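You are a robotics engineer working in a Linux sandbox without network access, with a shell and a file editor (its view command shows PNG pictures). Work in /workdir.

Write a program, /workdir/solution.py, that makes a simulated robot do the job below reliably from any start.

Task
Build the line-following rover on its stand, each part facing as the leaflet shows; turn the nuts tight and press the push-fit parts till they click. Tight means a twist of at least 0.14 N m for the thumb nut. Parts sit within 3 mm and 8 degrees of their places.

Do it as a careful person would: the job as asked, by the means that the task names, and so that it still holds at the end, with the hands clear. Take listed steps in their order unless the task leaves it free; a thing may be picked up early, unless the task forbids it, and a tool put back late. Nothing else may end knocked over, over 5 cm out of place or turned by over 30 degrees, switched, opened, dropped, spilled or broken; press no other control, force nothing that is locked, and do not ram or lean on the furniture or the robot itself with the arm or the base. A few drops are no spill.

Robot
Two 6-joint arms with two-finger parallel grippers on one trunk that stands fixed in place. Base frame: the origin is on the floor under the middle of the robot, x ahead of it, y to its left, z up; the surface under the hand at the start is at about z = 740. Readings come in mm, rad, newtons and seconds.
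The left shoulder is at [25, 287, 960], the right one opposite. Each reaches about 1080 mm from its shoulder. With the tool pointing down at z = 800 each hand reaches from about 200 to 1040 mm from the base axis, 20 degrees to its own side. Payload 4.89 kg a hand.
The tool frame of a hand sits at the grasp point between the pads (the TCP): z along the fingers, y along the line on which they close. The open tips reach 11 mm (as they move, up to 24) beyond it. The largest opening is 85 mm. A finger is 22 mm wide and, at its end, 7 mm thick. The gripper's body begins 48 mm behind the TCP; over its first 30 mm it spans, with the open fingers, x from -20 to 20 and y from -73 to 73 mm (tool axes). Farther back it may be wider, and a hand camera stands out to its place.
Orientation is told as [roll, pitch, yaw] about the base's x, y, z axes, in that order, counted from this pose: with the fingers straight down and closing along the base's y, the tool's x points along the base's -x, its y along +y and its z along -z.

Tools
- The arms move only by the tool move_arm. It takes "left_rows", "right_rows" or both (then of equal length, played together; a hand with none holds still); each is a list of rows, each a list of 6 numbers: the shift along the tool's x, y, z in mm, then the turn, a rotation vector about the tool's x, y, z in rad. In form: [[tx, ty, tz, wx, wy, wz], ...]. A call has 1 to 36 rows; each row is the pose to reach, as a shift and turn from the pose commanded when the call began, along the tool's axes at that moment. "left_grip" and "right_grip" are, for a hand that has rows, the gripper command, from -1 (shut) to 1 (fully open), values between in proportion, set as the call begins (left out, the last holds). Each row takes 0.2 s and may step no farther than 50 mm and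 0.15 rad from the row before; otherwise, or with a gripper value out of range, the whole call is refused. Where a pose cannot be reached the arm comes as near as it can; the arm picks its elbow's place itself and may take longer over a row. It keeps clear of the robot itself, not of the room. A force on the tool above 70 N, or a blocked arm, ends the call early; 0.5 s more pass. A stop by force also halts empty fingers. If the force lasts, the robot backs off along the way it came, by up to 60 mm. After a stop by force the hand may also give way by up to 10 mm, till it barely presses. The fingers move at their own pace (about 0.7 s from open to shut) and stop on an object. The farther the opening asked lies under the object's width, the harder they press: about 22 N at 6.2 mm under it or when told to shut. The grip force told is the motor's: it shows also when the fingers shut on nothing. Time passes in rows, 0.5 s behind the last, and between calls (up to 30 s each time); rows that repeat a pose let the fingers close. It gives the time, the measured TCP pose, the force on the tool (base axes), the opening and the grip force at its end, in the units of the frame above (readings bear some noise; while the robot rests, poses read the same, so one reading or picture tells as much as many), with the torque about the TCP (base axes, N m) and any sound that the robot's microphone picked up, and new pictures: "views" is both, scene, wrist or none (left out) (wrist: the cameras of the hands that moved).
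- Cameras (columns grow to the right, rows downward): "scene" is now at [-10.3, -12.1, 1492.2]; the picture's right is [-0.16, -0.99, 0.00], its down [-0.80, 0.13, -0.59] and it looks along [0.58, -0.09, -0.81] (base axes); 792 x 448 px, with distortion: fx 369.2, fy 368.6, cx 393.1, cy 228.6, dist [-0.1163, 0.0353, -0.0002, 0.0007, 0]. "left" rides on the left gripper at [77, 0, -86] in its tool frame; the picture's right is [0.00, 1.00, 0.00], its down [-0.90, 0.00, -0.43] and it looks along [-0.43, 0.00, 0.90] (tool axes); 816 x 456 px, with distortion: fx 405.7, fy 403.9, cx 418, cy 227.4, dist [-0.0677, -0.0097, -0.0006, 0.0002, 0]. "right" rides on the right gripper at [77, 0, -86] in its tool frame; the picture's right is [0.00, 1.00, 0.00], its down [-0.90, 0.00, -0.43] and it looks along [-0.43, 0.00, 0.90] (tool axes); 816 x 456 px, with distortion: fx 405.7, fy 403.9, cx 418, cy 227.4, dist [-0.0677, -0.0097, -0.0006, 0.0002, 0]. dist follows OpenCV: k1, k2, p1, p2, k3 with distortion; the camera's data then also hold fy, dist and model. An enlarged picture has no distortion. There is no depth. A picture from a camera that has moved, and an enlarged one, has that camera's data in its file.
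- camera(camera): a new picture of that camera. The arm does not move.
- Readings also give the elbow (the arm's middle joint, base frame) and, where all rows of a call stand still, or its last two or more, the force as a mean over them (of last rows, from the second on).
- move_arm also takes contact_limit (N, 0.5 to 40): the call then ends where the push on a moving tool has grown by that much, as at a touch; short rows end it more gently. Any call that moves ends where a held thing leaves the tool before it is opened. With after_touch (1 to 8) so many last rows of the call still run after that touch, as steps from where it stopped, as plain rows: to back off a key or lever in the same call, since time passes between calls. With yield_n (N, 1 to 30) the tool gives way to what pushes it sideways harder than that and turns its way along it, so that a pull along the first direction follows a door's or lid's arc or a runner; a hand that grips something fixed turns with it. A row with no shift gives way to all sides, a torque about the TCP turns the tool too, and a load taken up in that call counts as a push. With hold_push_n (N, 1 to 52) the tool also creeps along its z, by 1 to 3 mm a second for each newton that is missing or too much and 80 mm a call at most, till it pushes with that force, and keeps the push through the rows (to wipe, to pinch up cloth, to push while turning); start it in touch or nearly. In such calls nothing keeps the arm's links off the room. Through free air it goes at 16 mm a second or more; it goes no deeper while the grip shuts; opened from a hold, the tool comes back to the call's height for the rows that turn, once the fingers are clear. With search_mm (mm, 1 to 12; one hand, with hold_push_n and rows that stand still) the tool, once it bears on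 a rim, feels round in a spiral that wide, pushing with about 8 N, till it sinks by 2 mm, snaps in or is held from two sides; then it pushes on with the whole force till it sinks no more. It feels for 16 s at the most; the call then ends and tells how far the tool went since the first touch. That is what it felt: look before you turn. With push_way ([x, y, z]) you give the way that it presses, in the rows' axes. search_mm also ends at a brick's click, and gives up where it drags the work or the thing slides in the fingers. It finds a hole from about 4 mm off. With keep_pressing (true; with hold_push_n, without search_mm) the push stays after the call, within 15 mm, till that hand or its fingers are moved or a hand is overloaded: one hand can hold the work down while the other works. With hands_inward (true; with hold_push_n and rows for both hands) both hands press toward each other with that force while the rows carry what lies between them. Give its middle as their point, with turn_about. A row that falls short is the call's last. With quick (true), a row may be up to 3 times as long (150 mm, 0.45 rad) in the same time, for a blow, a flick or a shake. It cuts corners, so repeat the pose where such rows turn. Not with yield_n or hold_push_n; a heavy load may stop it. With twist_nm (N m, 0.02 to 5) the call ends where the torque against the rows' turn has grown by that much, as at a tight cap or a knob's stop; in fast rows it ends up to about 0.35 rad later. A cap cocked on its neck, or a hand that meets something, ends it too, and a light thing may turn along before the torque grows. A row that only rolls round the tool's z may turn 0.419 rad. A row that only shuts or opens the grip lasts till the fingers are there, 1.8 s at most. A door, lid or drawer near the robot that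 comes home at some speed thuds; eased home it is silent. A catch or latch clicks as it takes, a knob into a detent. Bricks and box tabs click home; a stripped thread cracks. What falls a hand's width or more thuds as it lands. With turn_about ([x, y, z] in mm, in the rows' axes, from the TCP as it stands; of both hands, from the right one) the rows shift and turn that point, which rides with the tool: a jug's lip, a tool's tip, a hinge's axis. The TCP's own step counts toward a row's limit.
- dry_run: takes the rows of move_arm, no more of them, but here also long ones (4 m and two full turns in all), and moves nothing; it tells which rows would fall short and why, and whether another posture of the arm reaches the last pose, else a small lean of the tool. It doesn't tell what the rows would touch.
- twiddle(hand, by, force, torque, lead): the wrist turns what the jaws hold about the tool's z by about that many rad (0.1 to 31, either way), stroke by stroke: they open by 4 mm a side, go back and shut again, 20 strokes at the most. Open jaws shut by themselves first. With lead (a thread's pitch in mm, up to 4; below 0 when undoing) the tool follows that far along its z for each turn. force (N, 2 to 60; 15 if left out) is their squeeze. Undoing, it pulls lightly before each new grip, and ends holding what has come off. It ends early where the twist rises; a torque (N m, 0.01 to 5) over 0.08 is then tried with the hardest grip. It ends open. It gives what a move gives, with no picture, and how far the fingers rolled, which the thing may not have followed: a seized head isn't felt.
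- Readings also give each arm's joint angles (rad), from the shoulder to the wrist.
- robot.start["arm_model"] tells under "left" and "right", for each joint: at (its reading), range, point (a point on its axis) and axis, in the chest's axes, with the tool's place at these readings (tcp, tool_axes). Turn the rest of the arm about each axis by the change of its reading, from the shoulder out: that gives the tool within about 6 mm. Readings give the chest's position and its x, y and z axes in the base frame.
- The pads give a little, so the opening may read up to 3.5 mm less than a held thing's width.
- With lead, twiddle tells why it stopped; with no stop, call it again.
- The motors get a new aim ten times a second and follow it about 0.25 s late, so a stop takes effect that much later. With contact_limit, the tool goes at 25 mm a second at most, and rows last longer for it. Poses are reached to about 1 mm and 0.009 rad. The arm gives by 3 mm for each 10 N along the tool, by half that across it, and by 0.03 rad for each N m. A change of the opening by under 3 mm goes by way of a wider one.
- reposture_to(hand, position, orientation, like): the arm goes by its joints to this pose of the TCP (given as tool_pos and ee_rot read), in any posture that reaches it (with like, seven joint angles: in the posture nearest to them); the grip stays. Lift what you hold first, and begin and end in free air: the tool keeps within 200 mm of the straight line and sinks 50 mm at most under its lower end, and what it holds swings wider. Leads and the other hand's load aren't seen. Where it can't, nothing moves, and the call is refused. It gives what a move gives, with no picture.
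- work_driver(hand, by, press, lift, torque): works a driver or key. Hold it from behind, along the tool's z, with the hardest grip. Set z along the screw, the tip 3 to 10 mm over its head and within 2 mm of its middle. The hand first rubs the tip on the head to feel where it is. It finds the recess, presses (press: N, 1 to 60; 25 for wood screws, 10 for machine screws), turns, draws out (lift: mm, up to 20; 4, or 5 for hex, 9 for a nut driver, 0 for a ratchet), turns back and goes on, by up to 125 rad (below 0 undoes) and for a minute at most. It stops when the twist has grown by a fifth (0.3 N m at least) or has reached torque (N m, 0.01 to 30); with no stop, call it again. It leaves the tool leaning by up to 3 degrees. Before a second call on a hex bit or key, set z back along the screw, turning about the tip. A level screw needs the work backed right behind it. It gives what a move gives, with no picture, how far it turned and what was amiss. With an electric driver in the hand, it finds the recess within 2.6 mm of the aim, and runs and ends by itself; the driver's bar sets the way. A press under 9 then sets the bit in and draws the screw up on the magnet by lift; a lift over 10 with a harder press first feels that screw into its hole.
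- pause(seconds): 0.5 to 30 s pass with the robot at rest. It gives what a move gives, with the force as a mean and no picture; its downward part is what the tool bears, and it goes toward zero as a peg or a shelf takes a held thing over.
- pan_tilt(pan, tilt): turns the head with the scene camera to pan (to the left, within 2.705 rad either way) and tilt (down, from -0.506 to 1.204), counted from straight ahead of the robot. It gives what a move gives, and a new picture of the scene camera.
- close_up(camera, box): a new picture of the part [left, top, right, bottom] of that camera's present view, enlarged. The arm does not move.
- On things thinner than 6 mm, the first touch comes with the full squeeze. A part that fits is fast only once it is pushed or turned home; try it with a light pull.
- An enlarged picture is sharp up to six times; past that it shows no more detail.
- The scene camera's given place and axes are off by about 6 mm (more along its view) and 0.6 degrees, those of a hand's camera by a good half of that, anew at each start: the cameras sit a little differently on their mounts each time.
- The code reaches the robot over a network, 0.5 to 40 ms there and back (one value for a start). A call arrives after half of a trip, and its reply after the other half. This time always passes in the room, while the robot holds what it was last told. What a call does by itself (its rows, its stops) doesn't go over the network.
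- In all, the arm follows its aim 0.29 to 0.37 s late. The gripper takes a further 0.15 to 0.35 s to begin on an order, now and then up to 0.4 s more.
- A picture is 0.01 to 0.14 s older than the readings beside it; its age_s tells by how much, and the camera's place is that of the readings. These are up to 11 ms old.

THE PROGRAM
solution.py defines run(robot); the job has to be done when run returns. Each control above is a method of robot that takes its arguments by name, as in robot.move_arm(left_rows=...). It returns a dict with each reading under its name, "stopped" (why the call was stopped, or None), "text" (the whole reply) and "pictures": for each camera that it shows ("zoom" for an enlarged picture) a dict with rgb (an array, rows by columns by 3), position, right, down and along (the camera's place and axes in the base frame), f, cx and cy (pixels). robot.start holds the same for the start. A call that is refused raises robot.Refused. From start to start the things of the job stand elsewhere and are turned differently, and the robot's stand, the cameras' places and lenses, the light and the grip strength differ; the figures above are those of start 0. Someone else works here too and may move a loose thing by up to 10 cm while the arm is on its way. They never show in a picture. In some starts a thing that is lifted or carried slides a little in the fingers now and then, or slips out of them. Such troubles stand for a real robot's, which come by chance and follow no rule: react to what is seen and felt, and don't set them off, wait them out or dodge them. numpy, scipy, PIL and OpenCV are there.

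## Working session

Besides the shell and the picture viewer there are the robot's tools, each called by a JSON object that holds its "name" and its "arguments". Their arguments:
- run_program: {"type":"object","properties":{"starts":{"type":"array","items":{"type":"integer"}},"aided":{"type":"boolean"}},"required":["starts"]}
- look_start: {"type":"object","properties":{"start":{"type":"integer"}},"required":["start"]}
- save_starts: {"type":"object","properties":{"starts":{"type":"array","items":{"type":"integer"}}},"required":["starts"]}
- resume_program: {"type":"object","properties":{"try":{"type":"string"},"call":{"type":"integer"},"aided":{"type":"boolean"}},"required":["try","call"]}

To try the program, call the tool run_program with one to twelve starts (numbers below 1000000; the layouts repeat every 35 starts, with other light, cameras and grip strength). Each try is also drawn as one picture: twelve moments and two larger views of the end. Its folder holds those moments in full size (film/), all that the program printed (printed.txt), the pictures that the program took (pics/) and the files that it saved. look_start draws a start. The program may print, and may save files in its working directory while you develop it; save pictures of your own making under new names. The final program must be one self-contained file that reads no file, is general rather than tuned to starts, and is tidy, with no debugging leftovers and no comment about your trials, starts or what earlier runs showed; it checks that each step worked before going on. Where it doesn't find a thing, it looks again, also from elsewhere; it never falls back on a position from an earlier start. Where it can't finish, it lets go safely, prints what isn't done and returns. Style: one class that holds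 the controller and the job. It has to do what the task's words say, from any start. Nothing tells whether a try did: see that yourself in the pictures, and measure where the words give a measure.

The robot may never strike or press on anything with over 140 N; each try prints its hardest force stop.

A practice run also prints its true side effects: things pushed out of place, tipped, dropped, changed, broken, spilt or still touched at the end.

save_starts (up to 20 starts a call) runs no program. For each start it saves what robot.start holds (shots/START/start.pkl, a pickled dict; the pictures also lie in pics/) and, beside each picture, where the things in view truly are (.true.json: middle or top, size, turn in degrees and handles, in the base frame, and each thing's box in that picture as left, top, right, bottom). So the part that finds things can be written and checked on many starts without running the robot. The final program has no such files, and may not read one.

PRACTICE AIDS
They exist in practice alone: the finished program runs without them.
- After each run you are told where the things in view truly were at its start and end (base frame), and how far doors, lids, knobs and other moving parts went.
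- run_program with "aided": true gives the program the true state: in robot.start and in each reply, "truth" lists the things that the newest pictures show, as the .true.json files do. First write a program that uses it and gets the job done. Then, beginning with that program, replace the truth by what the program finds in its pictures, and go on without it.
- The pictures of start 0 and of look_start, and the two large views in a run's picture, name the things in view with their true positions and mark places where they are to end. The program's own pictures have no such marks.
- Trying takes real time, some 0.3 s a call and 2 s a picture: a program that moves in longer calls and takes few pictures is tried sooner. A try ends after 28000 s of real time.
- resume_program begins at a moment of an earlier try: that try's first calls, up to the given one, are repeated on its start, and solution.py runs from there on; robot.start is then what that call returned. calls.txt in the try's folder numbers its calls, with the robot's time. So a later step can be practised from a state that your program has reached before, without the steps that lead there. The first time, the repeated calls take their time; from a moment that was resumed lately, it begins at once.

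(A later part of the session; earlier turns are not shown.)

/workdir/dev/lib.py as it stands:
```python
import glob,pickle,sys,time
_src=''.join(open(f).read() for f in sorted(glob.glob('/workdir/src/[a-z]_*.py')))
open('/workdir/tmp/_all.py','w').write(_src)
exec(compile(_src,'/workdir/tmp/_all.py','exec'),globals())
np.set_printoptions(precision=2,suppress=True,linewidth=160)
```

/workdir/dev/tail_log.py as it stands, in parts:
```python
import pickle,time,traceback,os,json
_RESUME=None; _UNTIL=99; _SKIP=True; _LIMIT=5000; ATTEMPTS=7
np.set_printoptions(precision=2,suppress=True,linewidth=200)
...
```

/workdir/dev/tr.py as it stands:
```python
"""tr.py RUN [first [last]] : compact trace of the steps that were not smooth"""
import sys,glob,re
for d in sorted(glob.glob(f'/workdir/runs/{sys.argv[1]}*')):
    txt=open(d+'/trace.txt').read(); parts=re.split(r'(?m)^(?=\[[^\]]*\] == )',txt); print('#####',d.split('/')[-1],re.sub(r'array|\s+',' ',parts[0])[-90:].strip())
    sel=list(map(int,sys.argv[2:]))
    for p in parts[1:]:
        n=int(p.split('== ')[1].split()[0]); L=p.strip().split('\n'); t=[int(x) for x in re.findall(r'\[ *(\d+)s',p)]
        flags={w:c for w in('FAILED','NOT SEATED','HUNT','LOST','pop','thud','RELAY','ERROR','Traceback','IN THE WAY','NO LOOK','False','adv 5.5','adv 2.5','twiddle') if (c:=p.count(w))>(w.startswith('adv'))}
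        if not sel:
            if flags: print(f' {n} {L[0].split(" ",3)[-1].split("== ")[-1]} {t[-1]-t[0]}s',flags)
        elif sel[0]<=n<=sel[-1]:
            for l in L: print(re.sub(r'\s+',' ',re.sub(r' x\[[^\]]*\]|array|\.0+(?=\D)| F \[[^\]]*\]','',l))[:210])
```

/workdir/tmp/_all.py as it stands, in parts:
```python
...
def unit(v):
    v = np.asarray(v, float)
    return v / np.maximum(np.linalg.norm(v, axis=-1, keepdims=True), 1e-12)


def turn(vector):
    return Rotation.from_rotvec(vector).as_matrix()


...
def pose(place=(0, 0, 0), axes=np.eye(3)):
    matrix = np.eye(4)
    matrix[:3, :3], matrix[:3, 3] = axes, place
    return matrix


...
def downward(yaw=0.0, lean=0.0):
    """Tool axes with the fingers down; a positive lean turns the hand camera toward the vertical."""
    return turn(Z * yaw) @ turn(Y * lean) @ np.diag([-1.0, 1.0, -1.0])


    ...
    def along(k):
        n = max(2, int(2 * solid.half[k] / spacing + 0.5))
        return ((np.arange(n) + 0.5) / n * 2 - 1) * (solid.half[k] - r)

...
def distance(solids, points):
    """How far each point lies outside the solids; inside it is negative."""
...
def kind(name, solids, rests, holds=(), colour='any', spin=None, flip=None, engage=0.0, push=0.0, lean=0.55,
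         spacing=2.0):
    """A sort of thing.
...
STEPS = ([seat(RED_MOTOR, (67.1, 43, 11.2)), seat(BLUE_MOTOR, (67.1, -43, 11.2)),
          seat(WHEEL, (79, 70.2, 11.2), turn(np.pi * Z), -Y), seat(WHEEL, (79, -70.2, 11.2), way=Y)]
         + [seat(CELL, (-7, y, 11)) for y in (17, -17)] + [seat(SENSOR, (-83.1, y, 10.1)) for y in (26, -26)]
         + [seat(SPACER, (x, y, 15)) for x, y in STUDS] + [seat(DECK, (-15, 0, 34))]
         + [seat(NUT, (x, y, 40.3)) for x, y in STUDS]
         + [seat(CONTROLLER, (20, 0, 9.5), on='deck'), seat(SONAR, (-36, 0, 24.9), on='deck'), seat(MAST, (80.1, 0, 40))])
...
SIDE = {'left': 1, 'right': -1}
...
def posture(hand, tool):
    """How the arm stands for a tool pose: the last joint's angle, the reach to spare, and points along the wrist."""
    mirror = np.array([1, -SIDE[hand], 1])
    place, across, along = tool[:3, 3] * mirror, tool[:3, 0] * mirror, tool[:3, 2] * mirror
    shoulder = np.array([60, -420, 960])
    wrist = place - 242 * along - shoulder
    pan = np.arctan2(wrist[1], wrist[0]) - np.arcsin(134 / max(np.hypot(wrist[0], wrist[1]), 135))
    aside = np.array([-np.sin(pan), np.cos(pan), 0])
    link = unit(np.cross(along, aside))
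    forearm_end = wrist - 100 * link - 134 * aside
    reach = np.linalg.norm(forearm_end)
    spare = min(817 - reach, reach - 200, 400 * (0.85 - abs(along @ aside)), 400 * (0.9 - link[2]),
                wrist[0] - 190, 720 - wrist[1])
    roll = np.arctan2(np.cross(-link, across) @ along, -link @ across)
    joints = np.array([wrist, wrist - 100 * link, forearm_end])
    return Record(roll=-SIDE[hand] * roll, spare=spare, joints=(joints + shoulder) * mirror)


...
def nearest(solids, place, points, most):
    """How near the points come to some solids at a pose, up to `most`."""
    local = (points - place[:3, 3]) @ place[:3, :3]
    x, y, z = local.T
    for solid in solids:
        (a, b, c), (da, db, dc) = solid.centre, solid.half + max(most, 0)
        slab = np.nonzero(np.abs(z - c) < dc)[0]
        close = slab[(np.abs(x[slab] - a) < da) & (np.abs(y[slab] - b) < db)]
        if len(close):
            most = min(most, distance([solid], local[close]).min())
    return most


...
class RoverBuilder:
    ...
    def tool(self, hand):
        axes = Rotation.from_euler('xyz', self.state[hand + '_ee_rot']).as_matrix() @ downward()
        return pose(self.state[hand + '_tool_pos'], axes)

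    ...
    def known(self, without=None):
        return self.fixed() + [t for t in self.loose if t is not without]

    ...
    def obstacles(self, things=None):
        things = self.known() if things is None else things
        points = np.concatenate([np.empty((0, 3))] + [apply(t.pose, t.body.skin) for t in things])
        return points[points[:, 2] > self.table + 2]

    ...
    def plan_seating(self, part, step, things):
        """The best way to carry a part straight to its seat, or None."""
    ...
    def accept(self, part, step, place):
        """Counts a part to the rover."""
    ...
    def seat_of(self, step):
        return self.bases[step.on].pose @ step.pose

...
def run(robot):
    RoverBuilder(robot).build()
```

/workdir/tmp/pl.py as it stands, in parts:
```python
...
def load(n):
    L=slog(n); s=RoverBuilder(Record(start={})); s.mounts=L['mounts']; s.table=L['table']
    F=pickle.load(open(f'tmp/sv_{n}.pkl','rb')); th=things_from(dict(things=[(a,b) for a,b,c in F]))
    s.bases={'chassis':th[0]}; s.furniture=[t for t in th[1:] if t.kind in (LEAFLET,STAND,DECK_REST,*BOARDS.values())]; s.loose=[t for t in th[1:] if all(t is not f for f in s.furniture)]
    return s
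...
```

```bash
cd /workdir && cp tmp/_all.py tmp/_old.py && python - <<'EOF'
def sub(f,a,b,n=1):
    s=open(f).read(); assert s.count(a)==n,(f,a,s.count(a)); open(f,'w').write(s.replace(a,b))
D='src/d_arm.py'
sub(D,'''    place, across, along = tool[:3, 3] * mirror, tool[:3, 0] * mirror, tool[:3, 2] * mirror
''','''    across, closing, along, place = tool[:3].T * mirror
''')
sub(D,'''    aside = np.array([-np.sin(pan), np.cos(pan), 0])
    link = unit(np.cross(along, aside))
''','''    ahead, aside = np.array([[np.cos(pan), np.sin(pan), 0], [-np.sin(pan), np.cos(pan), 0]])
    link = unit((along @ ahead) * Z - along[2] * ahead)
''')
sub(D,'''    roll = np.arctan2(np.cross(-link, across) @ along, -link @ across)
    joints = np.array([wrist, wrist - 100 * link, forearm_end])
    return Record(roll=-SIDE[hand] * roll, spare=spare, joints=(joints + shoulder) * mirror)
''','''    joints = np.array([wrist, wrist - 100 * link, forearm_end])
    return Record(roll=np.arctan2(link @ closing, -link @ across), spare=spare, joints=(joints + shoulder) * mirror)
''')
sub(D,'''    local = (points - place[:3, 3]) @ place[:3, :3]
    x, y, z = local.T
    for solid in solids:
        (a, b, c), (da, db, dc) = solid.centre, solid.half + max(most, 0)
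        slab = np.nonzero(np.abs(z - c) < dc)[0]
        close = slab[(np.abs(x[slab] - a) < da) & (np.abs(y[slab] - b) < db)]
        if len(close):
            most = min(most, distance([solid], local[close]).min())
    return most
''','''    local = place[:3, :3].T @ points.T - (place[:3, 3] @ place[:3, :3])[:, None]
    lows, highs = (np.array([s.centre + side * (s.half + max(most, 0)) for s in solids]) for side in (-1, 1))

    def within(low, high):
        return local[:, ((local > low[:, None]) & (local < high[:, None])).all(0)]

    local = within(lows.min(0), highs.max(0))
    for solid, low, high in zip(solids, lows, highs):
        if most > 0 and (close := within(low, high)).size:
            most = min(most, distance([solid], close.T).min())
    return most
''')
EOF
python - <<'EOF' 2>&1 | head -50
import sys; sys.argv=['x','3']
old={}; exec(open('/workdir/tmp/_old.py').read(),old)
exec(open('/workdir/tmp/pl.py').read().split("if __name__")[0])
rng=np.random.default_rng(0); e=0
for i in range(300):
    t=pose(rng.uniform([400,-300,760],[900,300,1000]),downward(rng.uniform(-3,3),rng.uniform(-1,1))@turn(X*rng.uniform(-.5,.5)))
    for h in SIDE:
        a,b=posture(h,t),old['posture'](h,t); e=max(e,abs(a.roll-b.roll),abs(a.spare-b.spare),np.abs(a.joints-b.joints).max())
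print('err',e)
import cProfile,pstats
s=load(3)
def go():
  for k,step in enumerate(STEPS):
    c=sorted((t for t in s.loose if t.kind is step.kind),key=lambda t:np.linalg.norm((t.pose-s.seat_of(step))[:3,3])); part=c[0]
    t0=time.process_time(); plan=s.plan_seating(part,step,s.known(part)); print(k,step.kind.name[:4],bool(plan),round(time.process_time()-t0,1),end=' | ')
    s.accept(part,step,s.seat_of(step)); s.to_do.pop(0)
cProfile.run('go()','/tmp/prof'); print(len(s.obstacles())); pstats.Stats('/tmp/prof').sort_stats('tottime').print_stats(8)
EOF
```

```text
err 2.2737367544323206e-13
0 red  True 2.1 | 1 blue True 2.0 | 2 whee True 1.5 | 3 whee True 1.3 | 4 cell True 3.1 | 5 cell True 1.1 | 6 line True 1.4 | 7 line True 0.8 | 8 spac True 4.2 | 9 spac True 2.0 | 10 spac True 2.6 | 11 spac True 3.6 | 12 deck True 1.3 | 13 thum True 5.9 | 14 thum True 9.7 | 15 thum True 6.9 | 16 thum False 0.0 | 17 cont True 1.5 | 18 sona True 1.2 | 19 mast True 3.2 | 36152
Mon Dec 21 23:37:39 2026    /tmp/prof

         11974493 function calls (11963768 primitive calls) in 62.085 seconds

   Ordered by: internal time
   List reduced from 163 to 8 due to restriction <8>

   ncalls  tottime  percall  cumtime  percall filename:lineno(function)
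    12281   14.892    0.001   34.038    0.003 /workdir/tmp/_all.py:476(clearance)
   165304    6.562    0.000    9.616    0.000 /workdir/tmp/_all.py:466(within)
    60850    5.671    0.000    8.881    0.000 /workdir/tmp/_all.py:422(posture)
    19939    4.665    0.000   19.055    0.001 /workdir/tmp/_all.py:461(nearest)
   367372    4.397    0.000    4.397    0.000 {method 'reduce' of 'numpy.ufunc' objects}
    59817    3.077    0.000    3.546    0.000 /workdir/tmp/_all.py:464(<genexpr>)
  1431135    1.746    0.000    1.746    0.000 {built-in method numpy.array}
```

```bash
cd /workdir && sed -i 's/        if most > 0 and (close := within(low, high)).size:/        if (close := within(low, high)).size:/' src/d_arm.py && sed -i 's/_LIMIT=5000/_LIMIT=3600/' dev/tail_log.py && python dev/build.py log
```

```text
1958 lines
```

{"name": "run_program", "arguments": {"starts": [1,2,4,5,7,9]}}

```text
start 1: the program ran to its end; ended at 2561 s after 1088 calls; force stops 0; side effects: rover nut on the floor; picture: runs/022_start1/film.png
truly, at the start (base frame, mm): long spacer middle [809.0, 314.0, 755.0], turned 93.0 degrees; long spacer middle [644.0, 191.0, 763.0], turned -118.0 degrees; long spacer middle [777.0, 109.0, 755.0], turned -159.0 degrees; long spacer middle [496.0, 353.0, 755.0], turned 89.0 degrees; top deck middle [933.0, 190.0, 757.0], turned 129.0 degrees; gear motor middle [857.0, 329.0, 751.0], turned 39.0 degrees; rover wheel middle [690.0, 145.0, 776.0], turned -177.0 degrees; line sensor middle [730.0, 364.0, 758.0], turned -85.0 degrees; gear motor middle [795.0, -132.0, 751.0], turned -37.0 degrees; rover wheel middle [690.0, -165.0, 776.0], turned -174.0 degrees; line sensor middle [790.0, -190.0, 750.0], turned -10.0 degrees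; battery cell middle [666.0, 335.0, 757.0], turned 156.0 degrees; battery cell middle [529.0, 300.0, 757.0], turned 103.0 degrees; thumb nut middle [502.0, -299.0, 746.0], turned 64.0 degrees; thumb nut middle [543.0, -246.0, 754.0], turned -30.0 degrees; thumb nut middle [655.0, -442.0, 746.0], turned 54.0 degrees
truly, at the end (base frame, mm): long spacer middle [709.0, 40.0, 787.0], turned 132.0 degrees; long spacer middle [632.0, 35.0, 787.0], turned -21.0 degrees; long spacer middle [632.0, -53.0, 787.0], turned 179.0 degrees; long spacer middle [707.0, -59.0, 787.0], turned 70.0 degrees; top deck middle [670.0, -9.0, 810.0], turned -91.0 degrees; gear motor middle [752.0, 33.0, 783.0], turned -91.0 degrees; rover wheel middle [765.0, 59.0, 783.0], turned 178.0 degrees; line sensor middle [602.0, -35.0, 782.0], turned -91.0 degrees; gear motor middle [751.0, -53.0, 783.0], turned -91.0 degrees; rover wheel middle [763.0, -80.0, 783.0], turned 0.0 degrees; line sensor middle [602.0, 17.0, 782.0], turned -91.0 degrees; battery cell middle [678.0, 8.0, 784.0], turned -91.0 degrees; battery cell middle [678.0, -26.0, 783.0], turned -90.0 degrees; thumb nut middle [631.0, -53.0, 812.0], turned -81.0 degrees; thumb nut middle [632.0, 35.0, 812.0], turned -58.0 degrees; thumb nut middle [708.0, 39.0, 812.0], turned -158.0 degrees
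failed 16 thumb nut
The rover is built.
real 2750 s; {'FAILED': 5, 'NOT SEATED': 1, 'HUNT': 8, 'LOST': 5, 'thud': 3, 'RELAY': 1, 'PROD': 4}

start 2: the program ran to its end; ended at 2401 s after 921 calls; force stops 0; side effects: none; picture: runs/022_start2/film.png
truly, at the start (base frame, mm): long spacer middle [401.0, 312.0, 755.0], turned -101.0 degrees; long spacer middle [427.0, 35.0, 755.0], turned 45.0 degrees; long spacer middle [453.0, 83.0, 755.0], turned -135.0 degrees; long spacer middle [396.0, 251.0, 755.0], turned -36.0 degrees; top deck middle [838.0, 353.0, 755.0], turned 51.0 degrees; gear motor middle [529.0, 215.0, 759.0], turned -169.0 degrees; rover wheel middle [590.0, 245.0, 776.0], turned -175.0 degrees; line sensor middle [559.0, 404.0, 758.0], turned 78.0 degrees; gear motor middle [528.0, -10.0, 752.0], turned -97.0 degrees; rover wheel middle [590.0, -65.0, 776.0], turned -175.0 degrees; line sensor middle [409.0, -165.0, 747.0], turned -115.0 degrees; battery cell middle [427.0, 181.0, 749.0], turned -115.0 degrees; battery cell middle [460.0, 481.0, 754.0], turned -176.0 degrees; thumb nut middle [683.0, -170.0, 746.0], turned 21.0 degrees; thumb nut middle [539.0, -250.0, 754.0], turned -31.0 degrees; thumb nut middle [476.0, -138.0, 754.0], turned 6.0 degrees
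truly, at the end (base frame, mm): long spacer middle [607.0, 41.0, 787.0], turned -127.0 degrees; long spacer middle [531.0, 47.0, 787.0], turned 22.0 degrees; long spacer middle [533.0, 135.0, 787.0], turned -30.0 degrees; long spacer middle [609.0, 139.0, 787.0], turned 18.0 degrees; top deck middle [570.0, 90.0, 810.0], turned -91.0 degrees; gear motor middle [653.0, 132.0, 783.0], turned -91.0 degrees; rover wheel middle [665.0, 158.0, 783.0], turned 179.0 degrees; line sensor middle [503.0, 117.0, 782.0], turned 89.0 degrees; gear motor middle [652.0, 46.0, 783.0], turned -91.0 degrees; rover wheel middle [663.0, 19.0, 783.0], turned 3.0 degrees; line sensor middle [502.0, 65.0, 782.0], turned 89.0 degrees; battery cell middle [578.0, 107.0, 784.0], turned -91.0 degrees; battery cell middle [578.0, 73.0, 784.0], turned -91.0 degrees; thumb nut middle [532.0, 47.0, 812.0], turned -130.0 degrees; thumb nut middle [609.0, 139.0, 812.0], turned 40.0 degrees; thumb nut middle [533.0, 135.0, 812.0], turned -160.0 degrees
The rover is built.
real 2686 s; {'RELAY': 3, 'PROD': 5}

start 4: the program ran to its end; ended at 2566 s after 1002 calls; force stops 0; side effects: none; picture: runs/022_start4/film.png
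truly, at the start (base frame, mm): long spacer middle [490.0, 364.0, 755.0], turned -20.0 degrees; long spacer middle [488.0, 168.0, 755.0], turned -24.0 degrees; long spacer middle [899.0, 146.0, 755.0], turned 98.0 degrees; long spacer middle [625.0, 421.0, 755.0], turned 23.0 degrees; top deck middle [837.0, 369.0, 748.0], turned 135.0 degrees; gear motor middle [534.0, 377.0, 759.0], turned 9.0 degrees; rover wheel middle [688.0, 194.0, 776.0], turned -178.0 degrees; line sensor middle [742.0, 132.0, 747.0], turned -63.0 degrees; gear motor middle [642.0, -62.0, 756.0], turned 135.0 degrees; rover wheel middle [690.0, -115.0, 776.0], turned -175.0 degrees; line sensor middle [707.0, -285.0, 758.0], turned 111.0 degrees; battery cell middle [526.0, 256.0, 757.0], turned -18.0 degrees; battery cell middle [587.0, 431.0, 754.0], turned 9.0 degrees; thumb nut middle [644.0, -167.0, 754.0], turned 58.0 degrees; thumb nut middle [601.0, -422.0, 746.0], turned 148.0 degrees; thumb nut middle [782.0, -51.0, 746.0], turned 104.0 degrees
truly, at the end (base frame, mm): long spacer middle [707.0, -9.0, 787.0], turned -71.0 degrees; long spacer middle [632.0, 85.0, 787.0], turned -12.0 degrees; long spacer middle [632.0, -3.0, 787.0], turned 76.0 degrees; long spacer middle [708.0, 89.0, 787.0], turned 115.0 degrees; top deck middle [670.0, 41.0, 810.0], turned -90.0 degrees; gear motor middle [752.0, 83.0, 783.0], turned -90.0 degrees; rover wheel middle [764.0, 109.0, 783.0], turned 0.0 degrees; line sensor middle [602.0, 67.0, 782.0], turned -91.0 degrees; gear motor middle [751.0, -3.0, 783.0], turned -90.0 degrees; rover wheel middle [763.0, -30.0, 783.0], turned 179.0 degrees; line sensor middle [602.0, 15.0, 782.0], turned 90.0 degrees; battery cell middle [678.0,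 57.0, 784.0], turned -90.0 degrees; battery cell middle [678.0, 23.0, 784.0], turned -91.0 degrees; thumb nut middle [631.0, -3.0, 812.0], turned 27.0 degrees; thumb nut middle [676.0, -67.0, 749.0], turned -117.0 degrees; thumb nut middle [632.0, 85.0, 812.0], turned -101.0 degrees
failed 16 thumb nut
The rover is built.
real 3150 s; {'FAILED': 4, 'HUNT': 5, 'LOST': 4, 'thud': 2, 'RELAY': 10, 'PROD': 6}

start 5: the program ran to its end; ended at 2422 s after 933 calls; force stops 0; side effects: none; picture: runs/022_start5/film.png
truly, at the start (base frame, mm): long spacer middle [692.0, 173.0, 755.0], turned 80.0 degrees; long spacer middle [490.0, 198.0, 763.0], turned -45.0 degrees; long spacer middle [400.0, 225.0, 755.0], turned 74.0 degrees; long spacer middle [682.0, 325.0, 755.0], turned 160.0 degrees; top deck middle [791.0, 106.0, 758.0], turned 177.0 degrees; gear motor middle [629.0, 40.0, 756.0], turned 122.0 degrees; rover wheel middle [590.0, 95.0, 776.0], turned -175.0 degrees; line sensor middle [411.0, 131.0, 750.0], turned 129.0 degrees; gear motor middle [659.0, -403.0, 756.0], turned 130.0 degrees; rover wheel middle [590.0, -215.0, 776.0], turned -178.0 degrees; line sensor middle [692.0, -272.0, 750.0], turned -134.0 degrees; battery cell middle [434.0, -43.0, 749.0], turned 157.0 degrees; battery cell middle [698.0, 211.0, 749.0], turned -52.0 degrees; thumb nut middle [440.0, -304.0, 754.0], turned 10.0 degrees; thumb nut middle [523.0, -147.0, 746.0], turned 173.0 degrees; thumb nut middle [619.0, -157.0, 746.0], turned -62.0 degrees
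truly, at the end (base frame, mm): long spacer middle [532.0, -103.0, 787.0], turned 47.0 degrees; long spacer middle [532.0, -15.0, 787.0], turned 92.0 degrees; long spacer middle [608.0, -110.0, 787.0], turned 97.0 degrees; top deck middle [570.0, -60.0, 810.0], turned -91.0 degrees; gear motor middle [653.0, -18.0, 783.0], turned -91.0 degrees; rover wheel middle [665.0, 9.0, 783.0], turned 98.0 degrees; line sensor middle [502.0, -33.0, 782.0], turned -91.0 degrees; gear motor middle [652.0, -104.0, 783.0], turned -91.0 degrees; rover wheel middle [664.0, -130.0, 783.0], turned 0.0 degrees; line sensor middle [502.0, -85.0, 782.0], turned -90.0 degrees; battery cell middle [578.0, -43.0, 783.0], turned -91.0 degrees; battery cell middle [578.0, -77.0, 784.0], turned -90.0 degrees; thumb nut middle [608.0, -109.0, 812.0], turned -82.0 degrees; thumb nut middle [533.0, -15.0, 812.0], turned 0.0 degrees; thumb nut middle [532.0, -103.0, 812.0], turned 87.0 degrees; thumb nut middle [609.0, -11.0, 812.0], turned -143.0 degrees
The rover is built.
real 2724 s; {'FAILED': 1, 'NOT SEATED': 2, 'HUNT': 1, 'RELAY': 2, 'PROD': 4}

start 7: the program ran to its end; ended at 2354 s after 939 calls; force stops 0; side effects: none; picture: runs/022_start7/film.png
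truly, at the start (base frame, mm): long spacer middle [649.0, 334.0, 763.0], turned 45.0 degrees; long spacer middle [620.0, 116.0, 763.0], turned 102.0 degrees; long spacer middle [620.0, 81.0, 755.0], turned -139.0 degrees; long spacer middle [856.0, 57.0, 755.0], turned -42.0 degrees; top deck middle [884.0, 196.0, 759.0], turned 163.0 degrees; gear motor middle [528.0, 19.0, 751.0], turned -121.0 degrees; rover wheel middle [690.0, 145.0, 776.0], turned -176.0 degrees; line sensor middle [507.0, 173.0, 747.0], turned 78.0 degrees; gear motor middle [816.0, -208.0, 751.0], turned -113.0 degrees; rover wheel middle [690.0, -165.0, 776.0], turned -172.0 degrees; line sensor middle [580.0, -267.0, 758.0], turned -165.0 degrees; battery cell middle [482.0, 374.0, 749.0], turned -39.0 degrees; battery cell middle [832.0, 335.0, 749.0], turned -97.0 degrees; thumb nut middle [488.0, -275.0, 746.0], turned -135.0 degrees; thumb nut middle [649.0, -448.0, 746.0], turned 76.0 degrees; thumb nut middle [827.0, -109.0, 746.0], turned 101.0 degrees
truly, at the end (base frame, mm): long spacer middle [707.0, -60.0, 787.0], turned 69.0 degrees; long spacer middle [631.0, -54.0, 787.0], turned -21.0 degrees; long spacer middle [633.0, 34.0, 787.0], turned -11.0 degrees; top deck middle [670.0, -11.0, 810.0], turned -91.0 degrees; gear motor middle [753.0, 31.0, 783.0], turned -91.0 degrees; rover wheel middle [766.0, 57.0, 783.0], turned 178.0 degrees; line sensor middle [603.0, 17.0, 782.0], turned 89.0 degrees; gear motor middle [752.0, -55.0, 783.0], turned -91.0 degrees; rover wheel middle [763.0, -82.0, 783.0], turned 178.0 degrees; line sensor middle [602.0, -35.0, 782.0], turned -92.0 degrees; battery cell middle [678.0, -28.0, 784.0], turned -91.0 degrees; battery cell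 middle [679.0, 6.0, 784.0], turned -91.0 degrees; thumb nut middle [709.0, 38.0, 812.0], turned -80.0 degrees; thumb nut middle [707.0, -60.0, 812.0], turned -2.0 degrees; thumb nut middle [632.0, -54.0, 812.0], turned -38.0 degrees; thumb nut middle [633.0, 34.0, 812.0], turned -2.0 degrees
The rover is built.
real 2705 s; {'RELAY': 2, 'PROD': 5}

start 9: the program ran to its end; ended at 2304 s after 910 calls; force stops 0; side effects: none; picture: runs/022_start9/film.png
truly, at the start (base frame, mm): long spacer middle [762.0, 44.0, 755.0], turned 129.0 degrees; long spacer middle [487.0, 435.0, 763.0], turned 65.0 degrees; long spacer middle [480.0, 377.0, 763.0], turned 165.0 degrees; long spacer middle [873.0, 312.0, 755.0], turned 42.0 degrees; top deck middle [778.0, 287.0, 760.0], turned -12.0 degrees; gear motor middle [537.0, 448.0, 759.0], turned 140.0 degrees; rover wheel middle [640.0, 245.0, 776.0], turned -177.0 degrees; line sensor middle [435.0, 263.0, 750.0], turned 176.0 degrees; gear motor middle [480.0, 44.0, 751.0], turned -61.0 degrees; rover wheel middle [640.0, -65.0, 776.0], turned -174.0 degrees; line sensor middle [504.0, -123.0, 758.0], turned 86.0 degrees; battery cell middle [747.0, 402.0, 749.0], turned 162.0 degrees; battery cell middle [544.0, 173.0, 749.0], turned 90.0 degrees; thumb nut middle [605.0, -145.0, 754.0], turned 150.0 degrees; thumb nut middle [596.0, -190.0, 754.0], turned 75.0 degrees; thumb nut middle [658.0, -351.0, 746.0], turned -71.0 degrees
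truly, at the end (base frame, mm): long spacer middle [584.0, 134.0, 787.0], turned -154.0 degrees; long spacer middle [657.0, 40.0, 787.0], turned 18.0 degrees; long spacer middle [581.0, 47.0, 787.0], turned 97.0 degrees; long spacer middle [659.0, 138.0, 787.0], turned 122.0 degrees; top deck middle [620.0, 90.0, 810.0], turned -91.0 degrees; gear motor middle [703.0, 131.0, 783.0], turned -91.0 degrees; rover wheel middle [716.0, 157.0, 783.0], turned 0.0 degrees; line sensor middle [553.0, 117.0, 782.0], turned 89.0 degrees; gear motor middle [702.0, 45.0, 783.0], turned -91.0 degrees; rover wheel middle [713.0, 18.0, 783.0], turned 1.0 degrees; line sensor middle [552.0, 65.0, 782.0], turned 89.0 degrees; battery cell middle [628.0, 73.0, 784.0], turned -91.0 degrees; battery cell middle [629.0, 107.0, 784.0], turned 89.0 degrees; thumb nut middle [583.0, 134.0, 812.0], turned 146.0 degrees; thumb nut middle [582.0, 46.0, 812.0], turned -74.0 degrees; thumb nut middle [657.0, 40.0, 812.0], turned 127.0 degrees
The rover is built.
real 2761 s; {'FAILED': 1, 'HUNT': 1, 'LOST': 1, 'RELAY': 3, 'PROD': 4}
```

View /workdir/runs/022_start9/film.png

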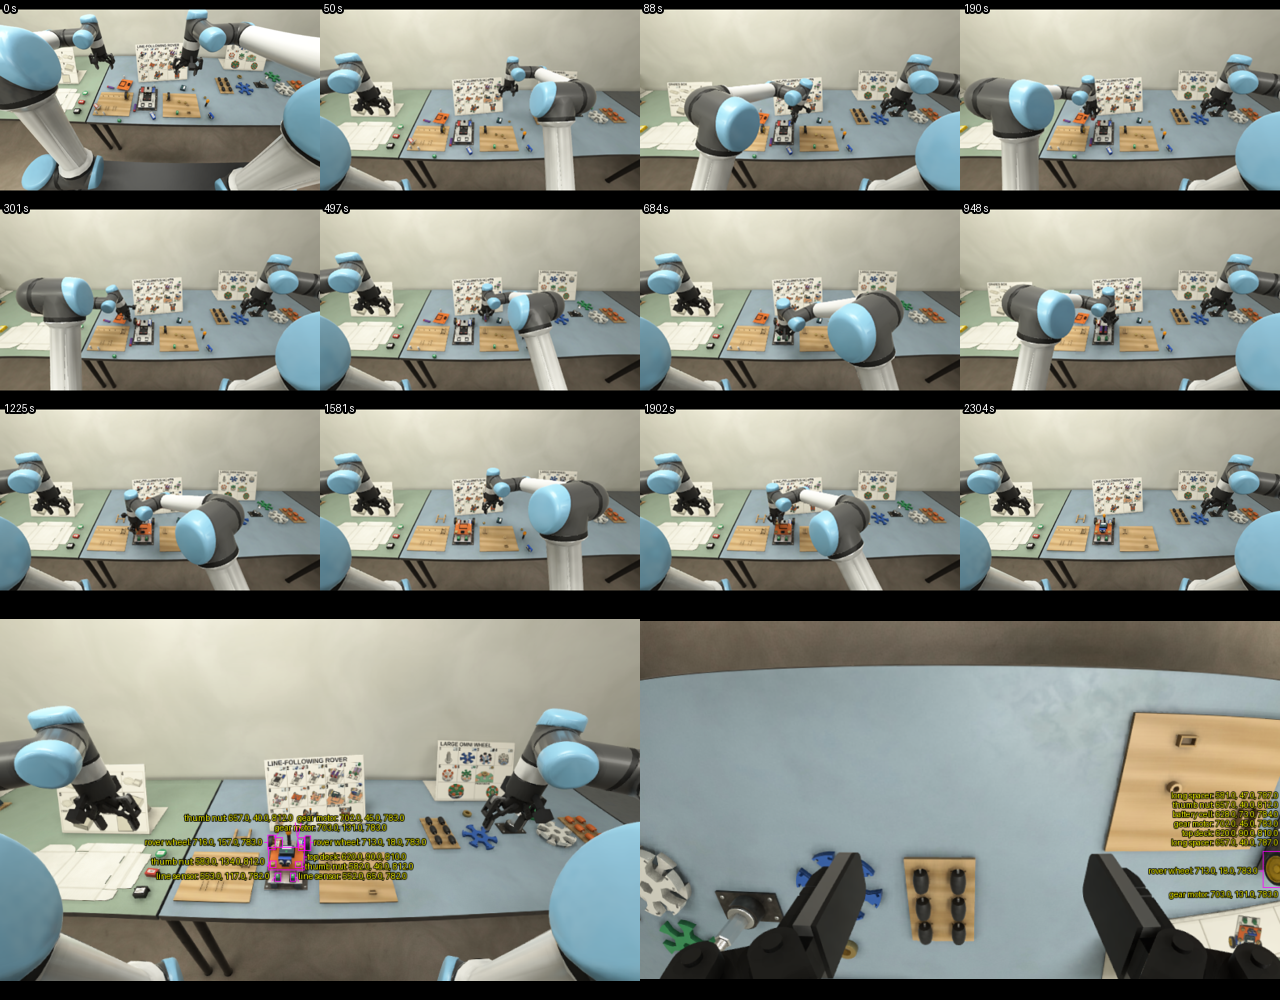

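```bash
cd /workdir && python dev/tr.py 022 | cut -c1-200; ls runs/022_start9 runs/022_start9/film; tail -qn1 runs/022*/trace.txt | cut -c1-400
```

```text
##### 022_start1 -0.16, 0.02])), ('right',  ([-1.87, 0.39, -1.24, 0.35, 0.45, -0.38]))] missing {} weak []
 4 4 cell 95s {'FAILED': 1, 'HUNT': 1, 'LOST': 1, 'thud': 1}
 9 9 spacer 62s {'adv 5.5': 2}
 10 10 spacer 129s {'FAILED': 1, 'HUNT': 1, 'LOST': 1}
 13 13 thumb nut 259s {'twiddle': 3}
 14 14 thumb nut 239s {'twiddle': 3}
 15 15 thumb nut 403s {'FAILED': 1, 'NOT SEATED': 1, 'HUNT': 2, 'LOST': 2, 'twiddle': 3}
 16 16 thumb nut 431s {'FAILED': 2, 'HUNT': 4, 'LOST': 1, 'thud': 2, 'RELAY': 1, 'False': 2}
##### 022_start2 6, -0.22])), ('right',  ([ 2.07, -1.54, -0.63, -0.23, -0.23, -0.18]))] missing {} weak []
 3 3 wheel 134s {'RELAY': 1, 'IN THE WAY': 2}
 7 7 line sensor 110s {'RELAY': 2}
 9 9 spacer 85s {'adv 5.5': 2}
 13 13 thumb nut 296s {'twiddle': 3}
 14 14 thumb nut 234s {'twiddle': 3}
 15 15 thumb nut 299s {'twiddle': 3}
 16 16 thumb nut 298s {'twiddle': 3}
##### 022_start4 -0.14, 0.1 ])), ('right',  ([-3.72, 3.87, -0.26, -0.23, 0.24, 0.21]))] missing {} weak []
 2 2 wheel 178s {'FAILED': 1, 'HUNT': 1, 'LOST': 1, 'RELAY': 1, 'IN THE WAY': 1}
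 6 6 line sensor 71s {'RELAY': 1}
 9 9 spacer 66s {'adv 5.5': 2}
 10 10 spacer 68s {'adv 5.5': 2}
 13 13 thumb nut 390s {'RELAY': 1, 'twiddle': 3}
 14 14 thumb nut 224s {'twiddle': 3}
 15 15 thumb nut 305s {'twiddle': 3}
 16 16 thumb nut 629s {'FAILED': 3, 'HUNT': 2, 'LOST': 3, 'RELAY': 7}
 17 17 controller 106s {'HUNT': 1, 'thud': 2}
 19 19 mast 118s {'HUNT': 1, 'False': 1}
##### 022_start5 0.66, -1.91, 0.52, -0.11, -0.02, -0.23]))] missing {} weak [('spacer', np.float64(0.29))]
 1 1 blue motor 128s {'FAILED': 1, 'HUNT': 1, 'False': 2}
 8 8 spacer 321s {'NOT SEATED': 2, 'RELAY': 2, 'adv 5.5': 2}
 13 13 thumb nut 248s {'twiddle': 3}
 14 14 thumb nut 262s {'twiddle': 3}
 15 15 thumb nut 306s {'twiddle': 3}
 16 16 thumb nut 272s {'twiddle': 3}
##### 022_start7 13, -0.03])), ('right',  ([ 1.24, -1.92, -1.3 , -0.01, 0.31, -0.2 ]))] missing {} weak []
 3 3 wheel 109s {'RELAY': 1, 'IN THE WAY': 2}
 6 6 line sensor 88s {'RELAY': 1}
 13 13 thumb nut 319s {'twiddle': 3}
 14 14 thumb nut 255s {'twiddle': 3}
 15 15 thumb nut 323s {'twiddle': 3}
 16 16 thumb nut 300s {'twiddle': 3}
##### 022_start9 0.04, -0.4 ])), ('right',  ([-0.38, -2.38, 0.38, 0.31, 0.21, -0.15]))] missing {} weak []
 4 4 cell 221s {'RELAY': 1}
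 13 13 thumb nut 278s {'twiddle': 3}
 14 14 thumb nut 240s {'twiddle': 3}
 15 15 thumb nut 451s {'FAILED': 1, 'HUNT': 1, 'LOST': 1, 'RELAY': 2, 'twiddle': 3}
 16 16 thumb nut 274s {'twiddle': 3}
runs/022_start9:
calls.txt
film
film.png
log.pkl
pics
printed.txt
solution.py
states.json
trace.txt

runs/022_start9/film:
00_0s.png
01_50s.png
02_88s.png
03_190s.png
04_301s.png
05_497s.png
06_684s.png
07_948s.png
08_1225s.png
09_1581s.png
10_1902s.png
11_2304s.png
[2750s c1088] cpu {'play': 4, 'travel': 15, 'picture': 5, 'look': 30, 'go_and_look': 42, 'calibrate': 14, 'sweep': 18, 'find_furniture': 3, 'find_parts': 155, 'survey': 90, 'locate': 78, 'plan_seating': 78, 'grasp': 8, 'track': 8, 'aim': 8, 'secure': 12, 'do': 322, 'hunt': 123, 'plan_relay': 3}
[2686s c921] cpu {'play': 3, 'travel': 10, 'picture': 3, 'look': 18, 'go_and_look': 20, 'calibrate': 13, 'sweep': 4, 'find_furniture': 3, 'find_parts': 81, 'survey': 105, 'locate': 70, 'plan_seating': 91, 'grasp': 8, 'track': 8, 'aim': 8, 'secure': 12, 'do': 208, 'plan_relay': 6}
[3150s c1002] cpu {'play': 3, 'travel': 16, 'picture': 4, 'look': 24, 'go_and_look': 32, 'calibrate': 13, 'sweep': 4, 'find_furniture': 3, 'find_parts': 108, 'survey': 96, 'locate': 128, 'plan_seating': 235, 'grasp': 11, 'track': 7, 'aim': 8, 'secure': 12, 'do': 698, 'plan_relay': 250, 'hunt': 41}
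[2724s c933] cpu {'play': 3, 'travel': 11, 'picture': 4, 'look': 20, 'go_and_look': 22, 'calibrate': 13, 'sweep': 3, 'find_furniture': 3, 'find_parts': 61, 'survey': 81, 'locate': 91, 'plan_seating': 125, 'grasp': 8, 'track': 9, 'aim': 9, 'secure': 14, 'do': 299, 'hunt': 5, 'plan_relay': 36}
[2705s c939] cpu {'play': 3, 'travel': 9, 'picture': 3, 'look': 18, 'go_and_look': 20, 'calibrate': 13, 'sweep': 4, 'find_furniture': 3, 'find_parts': 79, 'survey': 103, 'locate': 74, 'plan_seating': 77, 'grasp': 8, 'track': 8, 'aim': 8, 'secure': 12, 'do': 195, 'plan_relay': 4}
[2761s c910] cpu {'play': 3, 'travel': 11, 'picture': 3, 'look': 19, 'go_and_look': 23, 'calibrate': 13, 'sweep': 3, 'find_furniture': 3, 'find_parts': 110, 'survey': 132, 'locate': 73, 'plan_seating': 136, 'grasp': 9, 'track': 8, 'aim': 8, 'secure': 13, 'do': 321, 'plan_relay': 67, 'hunt': 4}
```

```bash
cd /workdir && cat dev/tools.py dev/off.py | head -60; python dev/tr.py 022_start1 15 16 | cut -c1-250
```

```text
exec(open('/workdir/dev/lib.py').read())
def undist(pic):
    if 'dist' not in pic: return pic
    K=np.array([[pic['f'],0,pic['cx']],[0,pic['fy'],pic['cy']],[0,0,1]]); N=K.copy(); N[1,1]=K[0,0]
    return {**pic,'rgb':cv2.undistort(pic['rgb'],K,np.array(pic['dist'],float),None,N)}
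def cam_of(pic):
    R=np.array([pic['right'],pic['down'],pic['along']],float).T; u,_,vt=np.linalg.svd(R); return pose(pic['position'],u@vt)
def paint(view,things,sc=1):
    im=cv2.resize(np.clip(view.rgb[:,:,::-1],0,255).astype(np.uint8),None,fx=sc,fy=sc,interpolation=cv2.INTER_CUBIC)
    for body,T in things:
        o=outline(body,apply(inverse(T),view.eye)); P=apply(T,o.points); ok=seen(view,P)
        for (u,v),cr in zip(((project(view,P)+0.5)*sc-0.5)[ok],o.crease[ok]): cv2.circle(im,(int(u*16),int(v*16)),14,(0,255,0) if cr else (255,0,255),-1,cv2.LINE_AA,4)
    return im
def crop(view,things,centre,r,size=300):
    im=paint(view,things,2); u,v=project(view,np.array(centre,float))*2; s=r*2*view.focal/np.linalg.norm(view.eye-centre)
    return cv2.warpAffine(im,np.array([[size/2/s,0,size/2-u*size/2/s],[0,size/2/s,size/2-v*size/2/s]]),(size,size),flags=cv2.INTER_AREA)
def sheet(ims,cols,out='/workdir/tmp/m.png'):
    ims=list(ims); H=max(i.shape[0] for i in ims); W=max(i.shape[1] for i in ims)
    ims=[cv2.copyMakeBorder(i,0,H-i.shape[0],0,W-i.shape[1],0) for i in ims]
    while len(ims)%cols: ims.append(np.zeros_like(ims[0]))
    cv2.imwrite(out,np.vstack([np.hstack(ims[i:i+cols]) for i in range(0,len(ims),cols)]))
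def brief(T): return f"{T[:3,3].round(1)} z{T[:3,2].round(2)} x{T[:3,0].round(2)}"
def crop(view,things,centre,r,size=300):
    u,v=project(view,np.array(centre,float)); s=r*view.focal/np.linalg.norm(view.eye-centre); k=size/2/s
    im=cv2.warpAffine(np.clip(view.rgb[:,:,::-1],0,255).astype(np.uint8),np.array([[k,0,size/2-u*k],[0,k,size/2-v*k]]),(size,size),flags=cv2.INTER_CUBIC)
    for body,T in things:
        o=outline(body,apply(inverse(T),view.eye)); P=apply(T,o.points); ok=seen(view,P)
        for (a,b),cr in zip(((project(view,P)-(u,v))*k+size/2)[ok],o.crease[ok]): cv2.circle(im,(int(a*16),int(b*16)),16,(0,255,0) if cr else (255,0,255),-1,cv2.LINE_AA,4)
    return im
KINDS={k.name:k for k in [RED_MOTOR,BLUE_MOTOR,WHEEL,CELL,SENSOR,SPACER,DECK,NUT,CONTROLLER,SONAR,MAST,CHASSIS,STAND,DECK_REST,LEAFLET]}
def view_from(e,mounts=None):
    if e['pic']['rgb'].ndim<3: e={**e,'pic':{**e['pic'],'rgb':cv2.imdecode(e['pic']['rgb'],1)}}
    m=HAND_CAMERA if mounts is None else mounts[e['hand']]
    v=make_view(e['pic'],e['tool']@m,[(shape(fingers(e['width']),50),e['tool'])]); v.tool=e['tool']; v.hand=e['hand']; return v
def things_from(D):
    return [thing(KINDS.get(n) or BOARDS[1 if T[1,3]>D['things'][0][1][1,3] else -1],T) for n,T in D['things']]
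"""offline builder from a run's saved state"""
import glob,json,pickle,time,os
exec(open('/workdir/dev/tools.py').read())
KINDS.update({'b1':BOARDS[1],'b-1':BOARDS[-1]})
np.set_printoptions(precision=2,suppress=True,linewidth=200)
def offline(run,n):
    run=glob.glob(f'/workdir/runs/{run}*')[0]; S=json.load(open(run+'/states.json'))[str(n)]
    s=RoverBuilder(Record(start={})); up=lambda p: thing(KINDS[p[0]],np.array(p[1]))
    s.table=S['table']; s.mounts={h:np.array(m) for h,m in S['mounts'].items()}; s.bases={k:up(p) for k,p in S['bases'].items()}
    s.furniture=[up(p) for p in S['furniture']]; s.loose=[up(p) for p in S['loose']]; s.to_do=list(STEPS[S['n']:])
    for st in STEPS[:S['n']]:
        if st.kind is not DECK:
            base=s.bases[st.on]; base.body=shape(base.body.solids+moved(st.kind.body.solids,st.pose),base.body.spacing)
    return s
def log(run): return pickle.load(open(glob.glob(f'/workdir/runs/{run}*')[0]+'/log.pkl','rb'))
##### 022_start1 -0.16, 0.02])), ('right',  ([-1.87, 0.39, -1.24, 0.35, 0.45, -0.38]))] missing {} weak []
[1734s c707] == 15 thumb nut
[1743s c712] locate thumb nut True [ 654.6 -441.5 746.8] z[ 0.03 -0.03 1. ] moved [0.54 0.07] views [122, 123] share 0.65
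[1745s c712] plan right w 21 open 34 cost 0 take z [-0.03 0.03 -1. ] goal [709.7 38.7 838.2] z[ 0. 0. -1.] spare 292
[1754s c719] take w 20.3 [-0.02 0. -0.41 0.21 0.21 -0.22] view 124
[1755s c720] . {'contact_limit': 12} d [ 654.7 -442.6 796.7] w 0.3 ['stopped in row 4 (right hand): the held thing left the tool; the commanded pose is now the measured one']
[1758s c722] LOST {'thumb nut': ([708.41, 38.78, 832.7 ])}
[1782s c732] HUNT thumb nut [708.41 38.78 832.7 ] ['[ 542.1 -424.2 746.7] z[0.02 0.04 1. ]']
[1795s c739] locate thumb nut True [ 542.3 -424.2 746.3] z[0.01 0.01 1. ] moved [0.48 0.04] views [128, 129] share 0.58
[1798s c739] plan right w 21 open 34 cost 0 take z [-0.01 -0.01 -1. ] goal [709.7 38.7 838.2] z[ 0. 0. -1.] spare 170
[1809s c749] take w 20.5 [-0.2 0. -0.07 -0.03 -0.45 -0.15] view 130
[1816s c752] aim held [ 0.86 -0.09 1.13 0. 0.58 -0. ] base [-0.38 -0.11 0.02 0.01 0.06 -0.08] view 131
[1819s c754] . {'contact_limit': 6} d [ 0.1 -0.2 13. ] w 0 ['touch']
[1819s c754] adv 5.5 [ 0.1 -0.2 13. ] [ 0.1 -0.2 13. ] w 0.0
[1819s c754] INSERT FAILED
[1820s c755] LOST {'thumb nut': ([709.69, 38.29, 825.82])}
[1851s c764] HUNT thumb nut [709.69 38.29 825.82] ['[709.4 39.2 817.3] z[-0.01 -0.01 1. ]']
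[1866s c769] locate thumb nut True [709.3 38.9 817.2] z[ 0. -0. 1.] moved [0.35 0.02] views [135, 136] share 0.72
[1866s c769] NOT SEATED view 136 [-0.1 -0.26 4.7 0.14 0.05 -0. ] share 0.72 owed 1 base [-0.36 0.59 -0.17 -0.11 0.04 -0.36]
[1875s c769] plan left w 21 open 34 cost 0 take z [-0. 0. -1.] goal [709.4 39.1 837.9] z[-0. 0. -1.] spare 164
[1886s c776] take w 20.7 [-0.29 0. 0.17 0.05 -0.06 -0.04] view 137
[1900s c783] adv 5 [-0.4 -0. 3.7] 3.7:0!touch 3.7:2(-4,-2,-0) 3.7:2(-4,-2,-0) 3.7:4 3.7:4 3.7:6 3.7:2 [-0.4 -0. 3.7] w 20.7
[1915s c791] adv 5 [-0.4 -0. 3.7] 3.7:1!touch 3.7:0 3.7:2 3.7:4 3.7:7 3.7:3(-3,1,0) 3.7:3(-3,1,0) 3.7:0 [-0.4 -0. 3.7] w 20.7
[1991s c798] twiddle [709.2, 39.2, 835.9] ['fingers rolled: 18.5', 'strokes: 7']
[2080s c800] twiddle [709.1, 40, 836.9] ['fingers rolled: 15.708', 'strokes: 6']
[2133s c802] twiddle [708.9, 39.2, 837] ['fingers rolled: 3.997', 'strokes: 4', 'stopped: the twist at the wrist rose to the torque asked for']
[2133s c802] tighten owed 0 [-0.8 0.1 -2.3]
[2137s c806] seated view 138 [ 0.15 -0.33 0.05 -2.06 0.53 -0. ] share 0.67 owed 0 base [-0.28 0.06 0.33 0.05 -0.14 0.44]
[2137s c806] == 16 thumb nut
[2192s c839] HUNT thumb nut None ['[ 644.8 -446.3 748.6] z[-0.17 0.31 0.94]']
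[2204s c844] locate thumb nut True [ 647.2 -444.7 749.7] z[-0.85 -0.52 0. ] moved [3.12 1.59] views [155, 156] share 0.53
[2204s c844] plan NONE
[2204s c844] plan NONE
[2208s c844] RELAY right w 21 open 34 cost 0.2 take z [ 0.6 0.37 -0.71] goal [544.1 160.7 776.1] z[ 0.71 0. -0.71] spare 84
[2223s c852] take w 20.8 [-0.46 0. 0.03 0.24 0.11 0.16] view 157
[2231s c855] . {} d [490.5 42. 823.9] w 0.1 ['heard: thud, thud', 'stopped in row 2 (right hand): the held thing left the tool; the commanded pose is now the measured one']
[2231s c855] TRAVEL FAILED right [543.7 160.6 792.7] z[ 0.71 0. -0.71] from [490.5 42. 823.9] z[ 0.69 0.08 -0.72]
[2231s c856] LOST {'thumb nut': ([507.21, 44.29, 805.53])}
[2231s c856] put down {'thumb nut': ([507.21, 44.29, 805.53])}
[2338s c899] HUNT thumb nut [507.21 44.29 805.53] ['[634.5 497.4 752.6] z[ 0.98 -0.07 -0.19]']
[2361s c908] locate thumb nut False [644. 494.2 751. ] z[-0.98 0.1 0.19] moved [10.14 3.11] views [177, 178, 179] share -0.19
[2449s c949] HUNT thumb nut [644.02 494.17 751.05] ['[637.6 497.4 751.8] z[-0.98 0.08 -0.19]']
[2474s c958] locate thumb nut False [634. 495.6 750.4] z[ 0.98 -0.08 -0.17] moved [4.23 2.79] views [199, 200, 201] share -0.21
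[2568s c999] HUNT thumb nut [634.04 495.63 750.4 ] ['[626.8 -37.1 781.7] z[-0.49 -0.17 -0.86]']
[2568s c999] STEP FAILED
```

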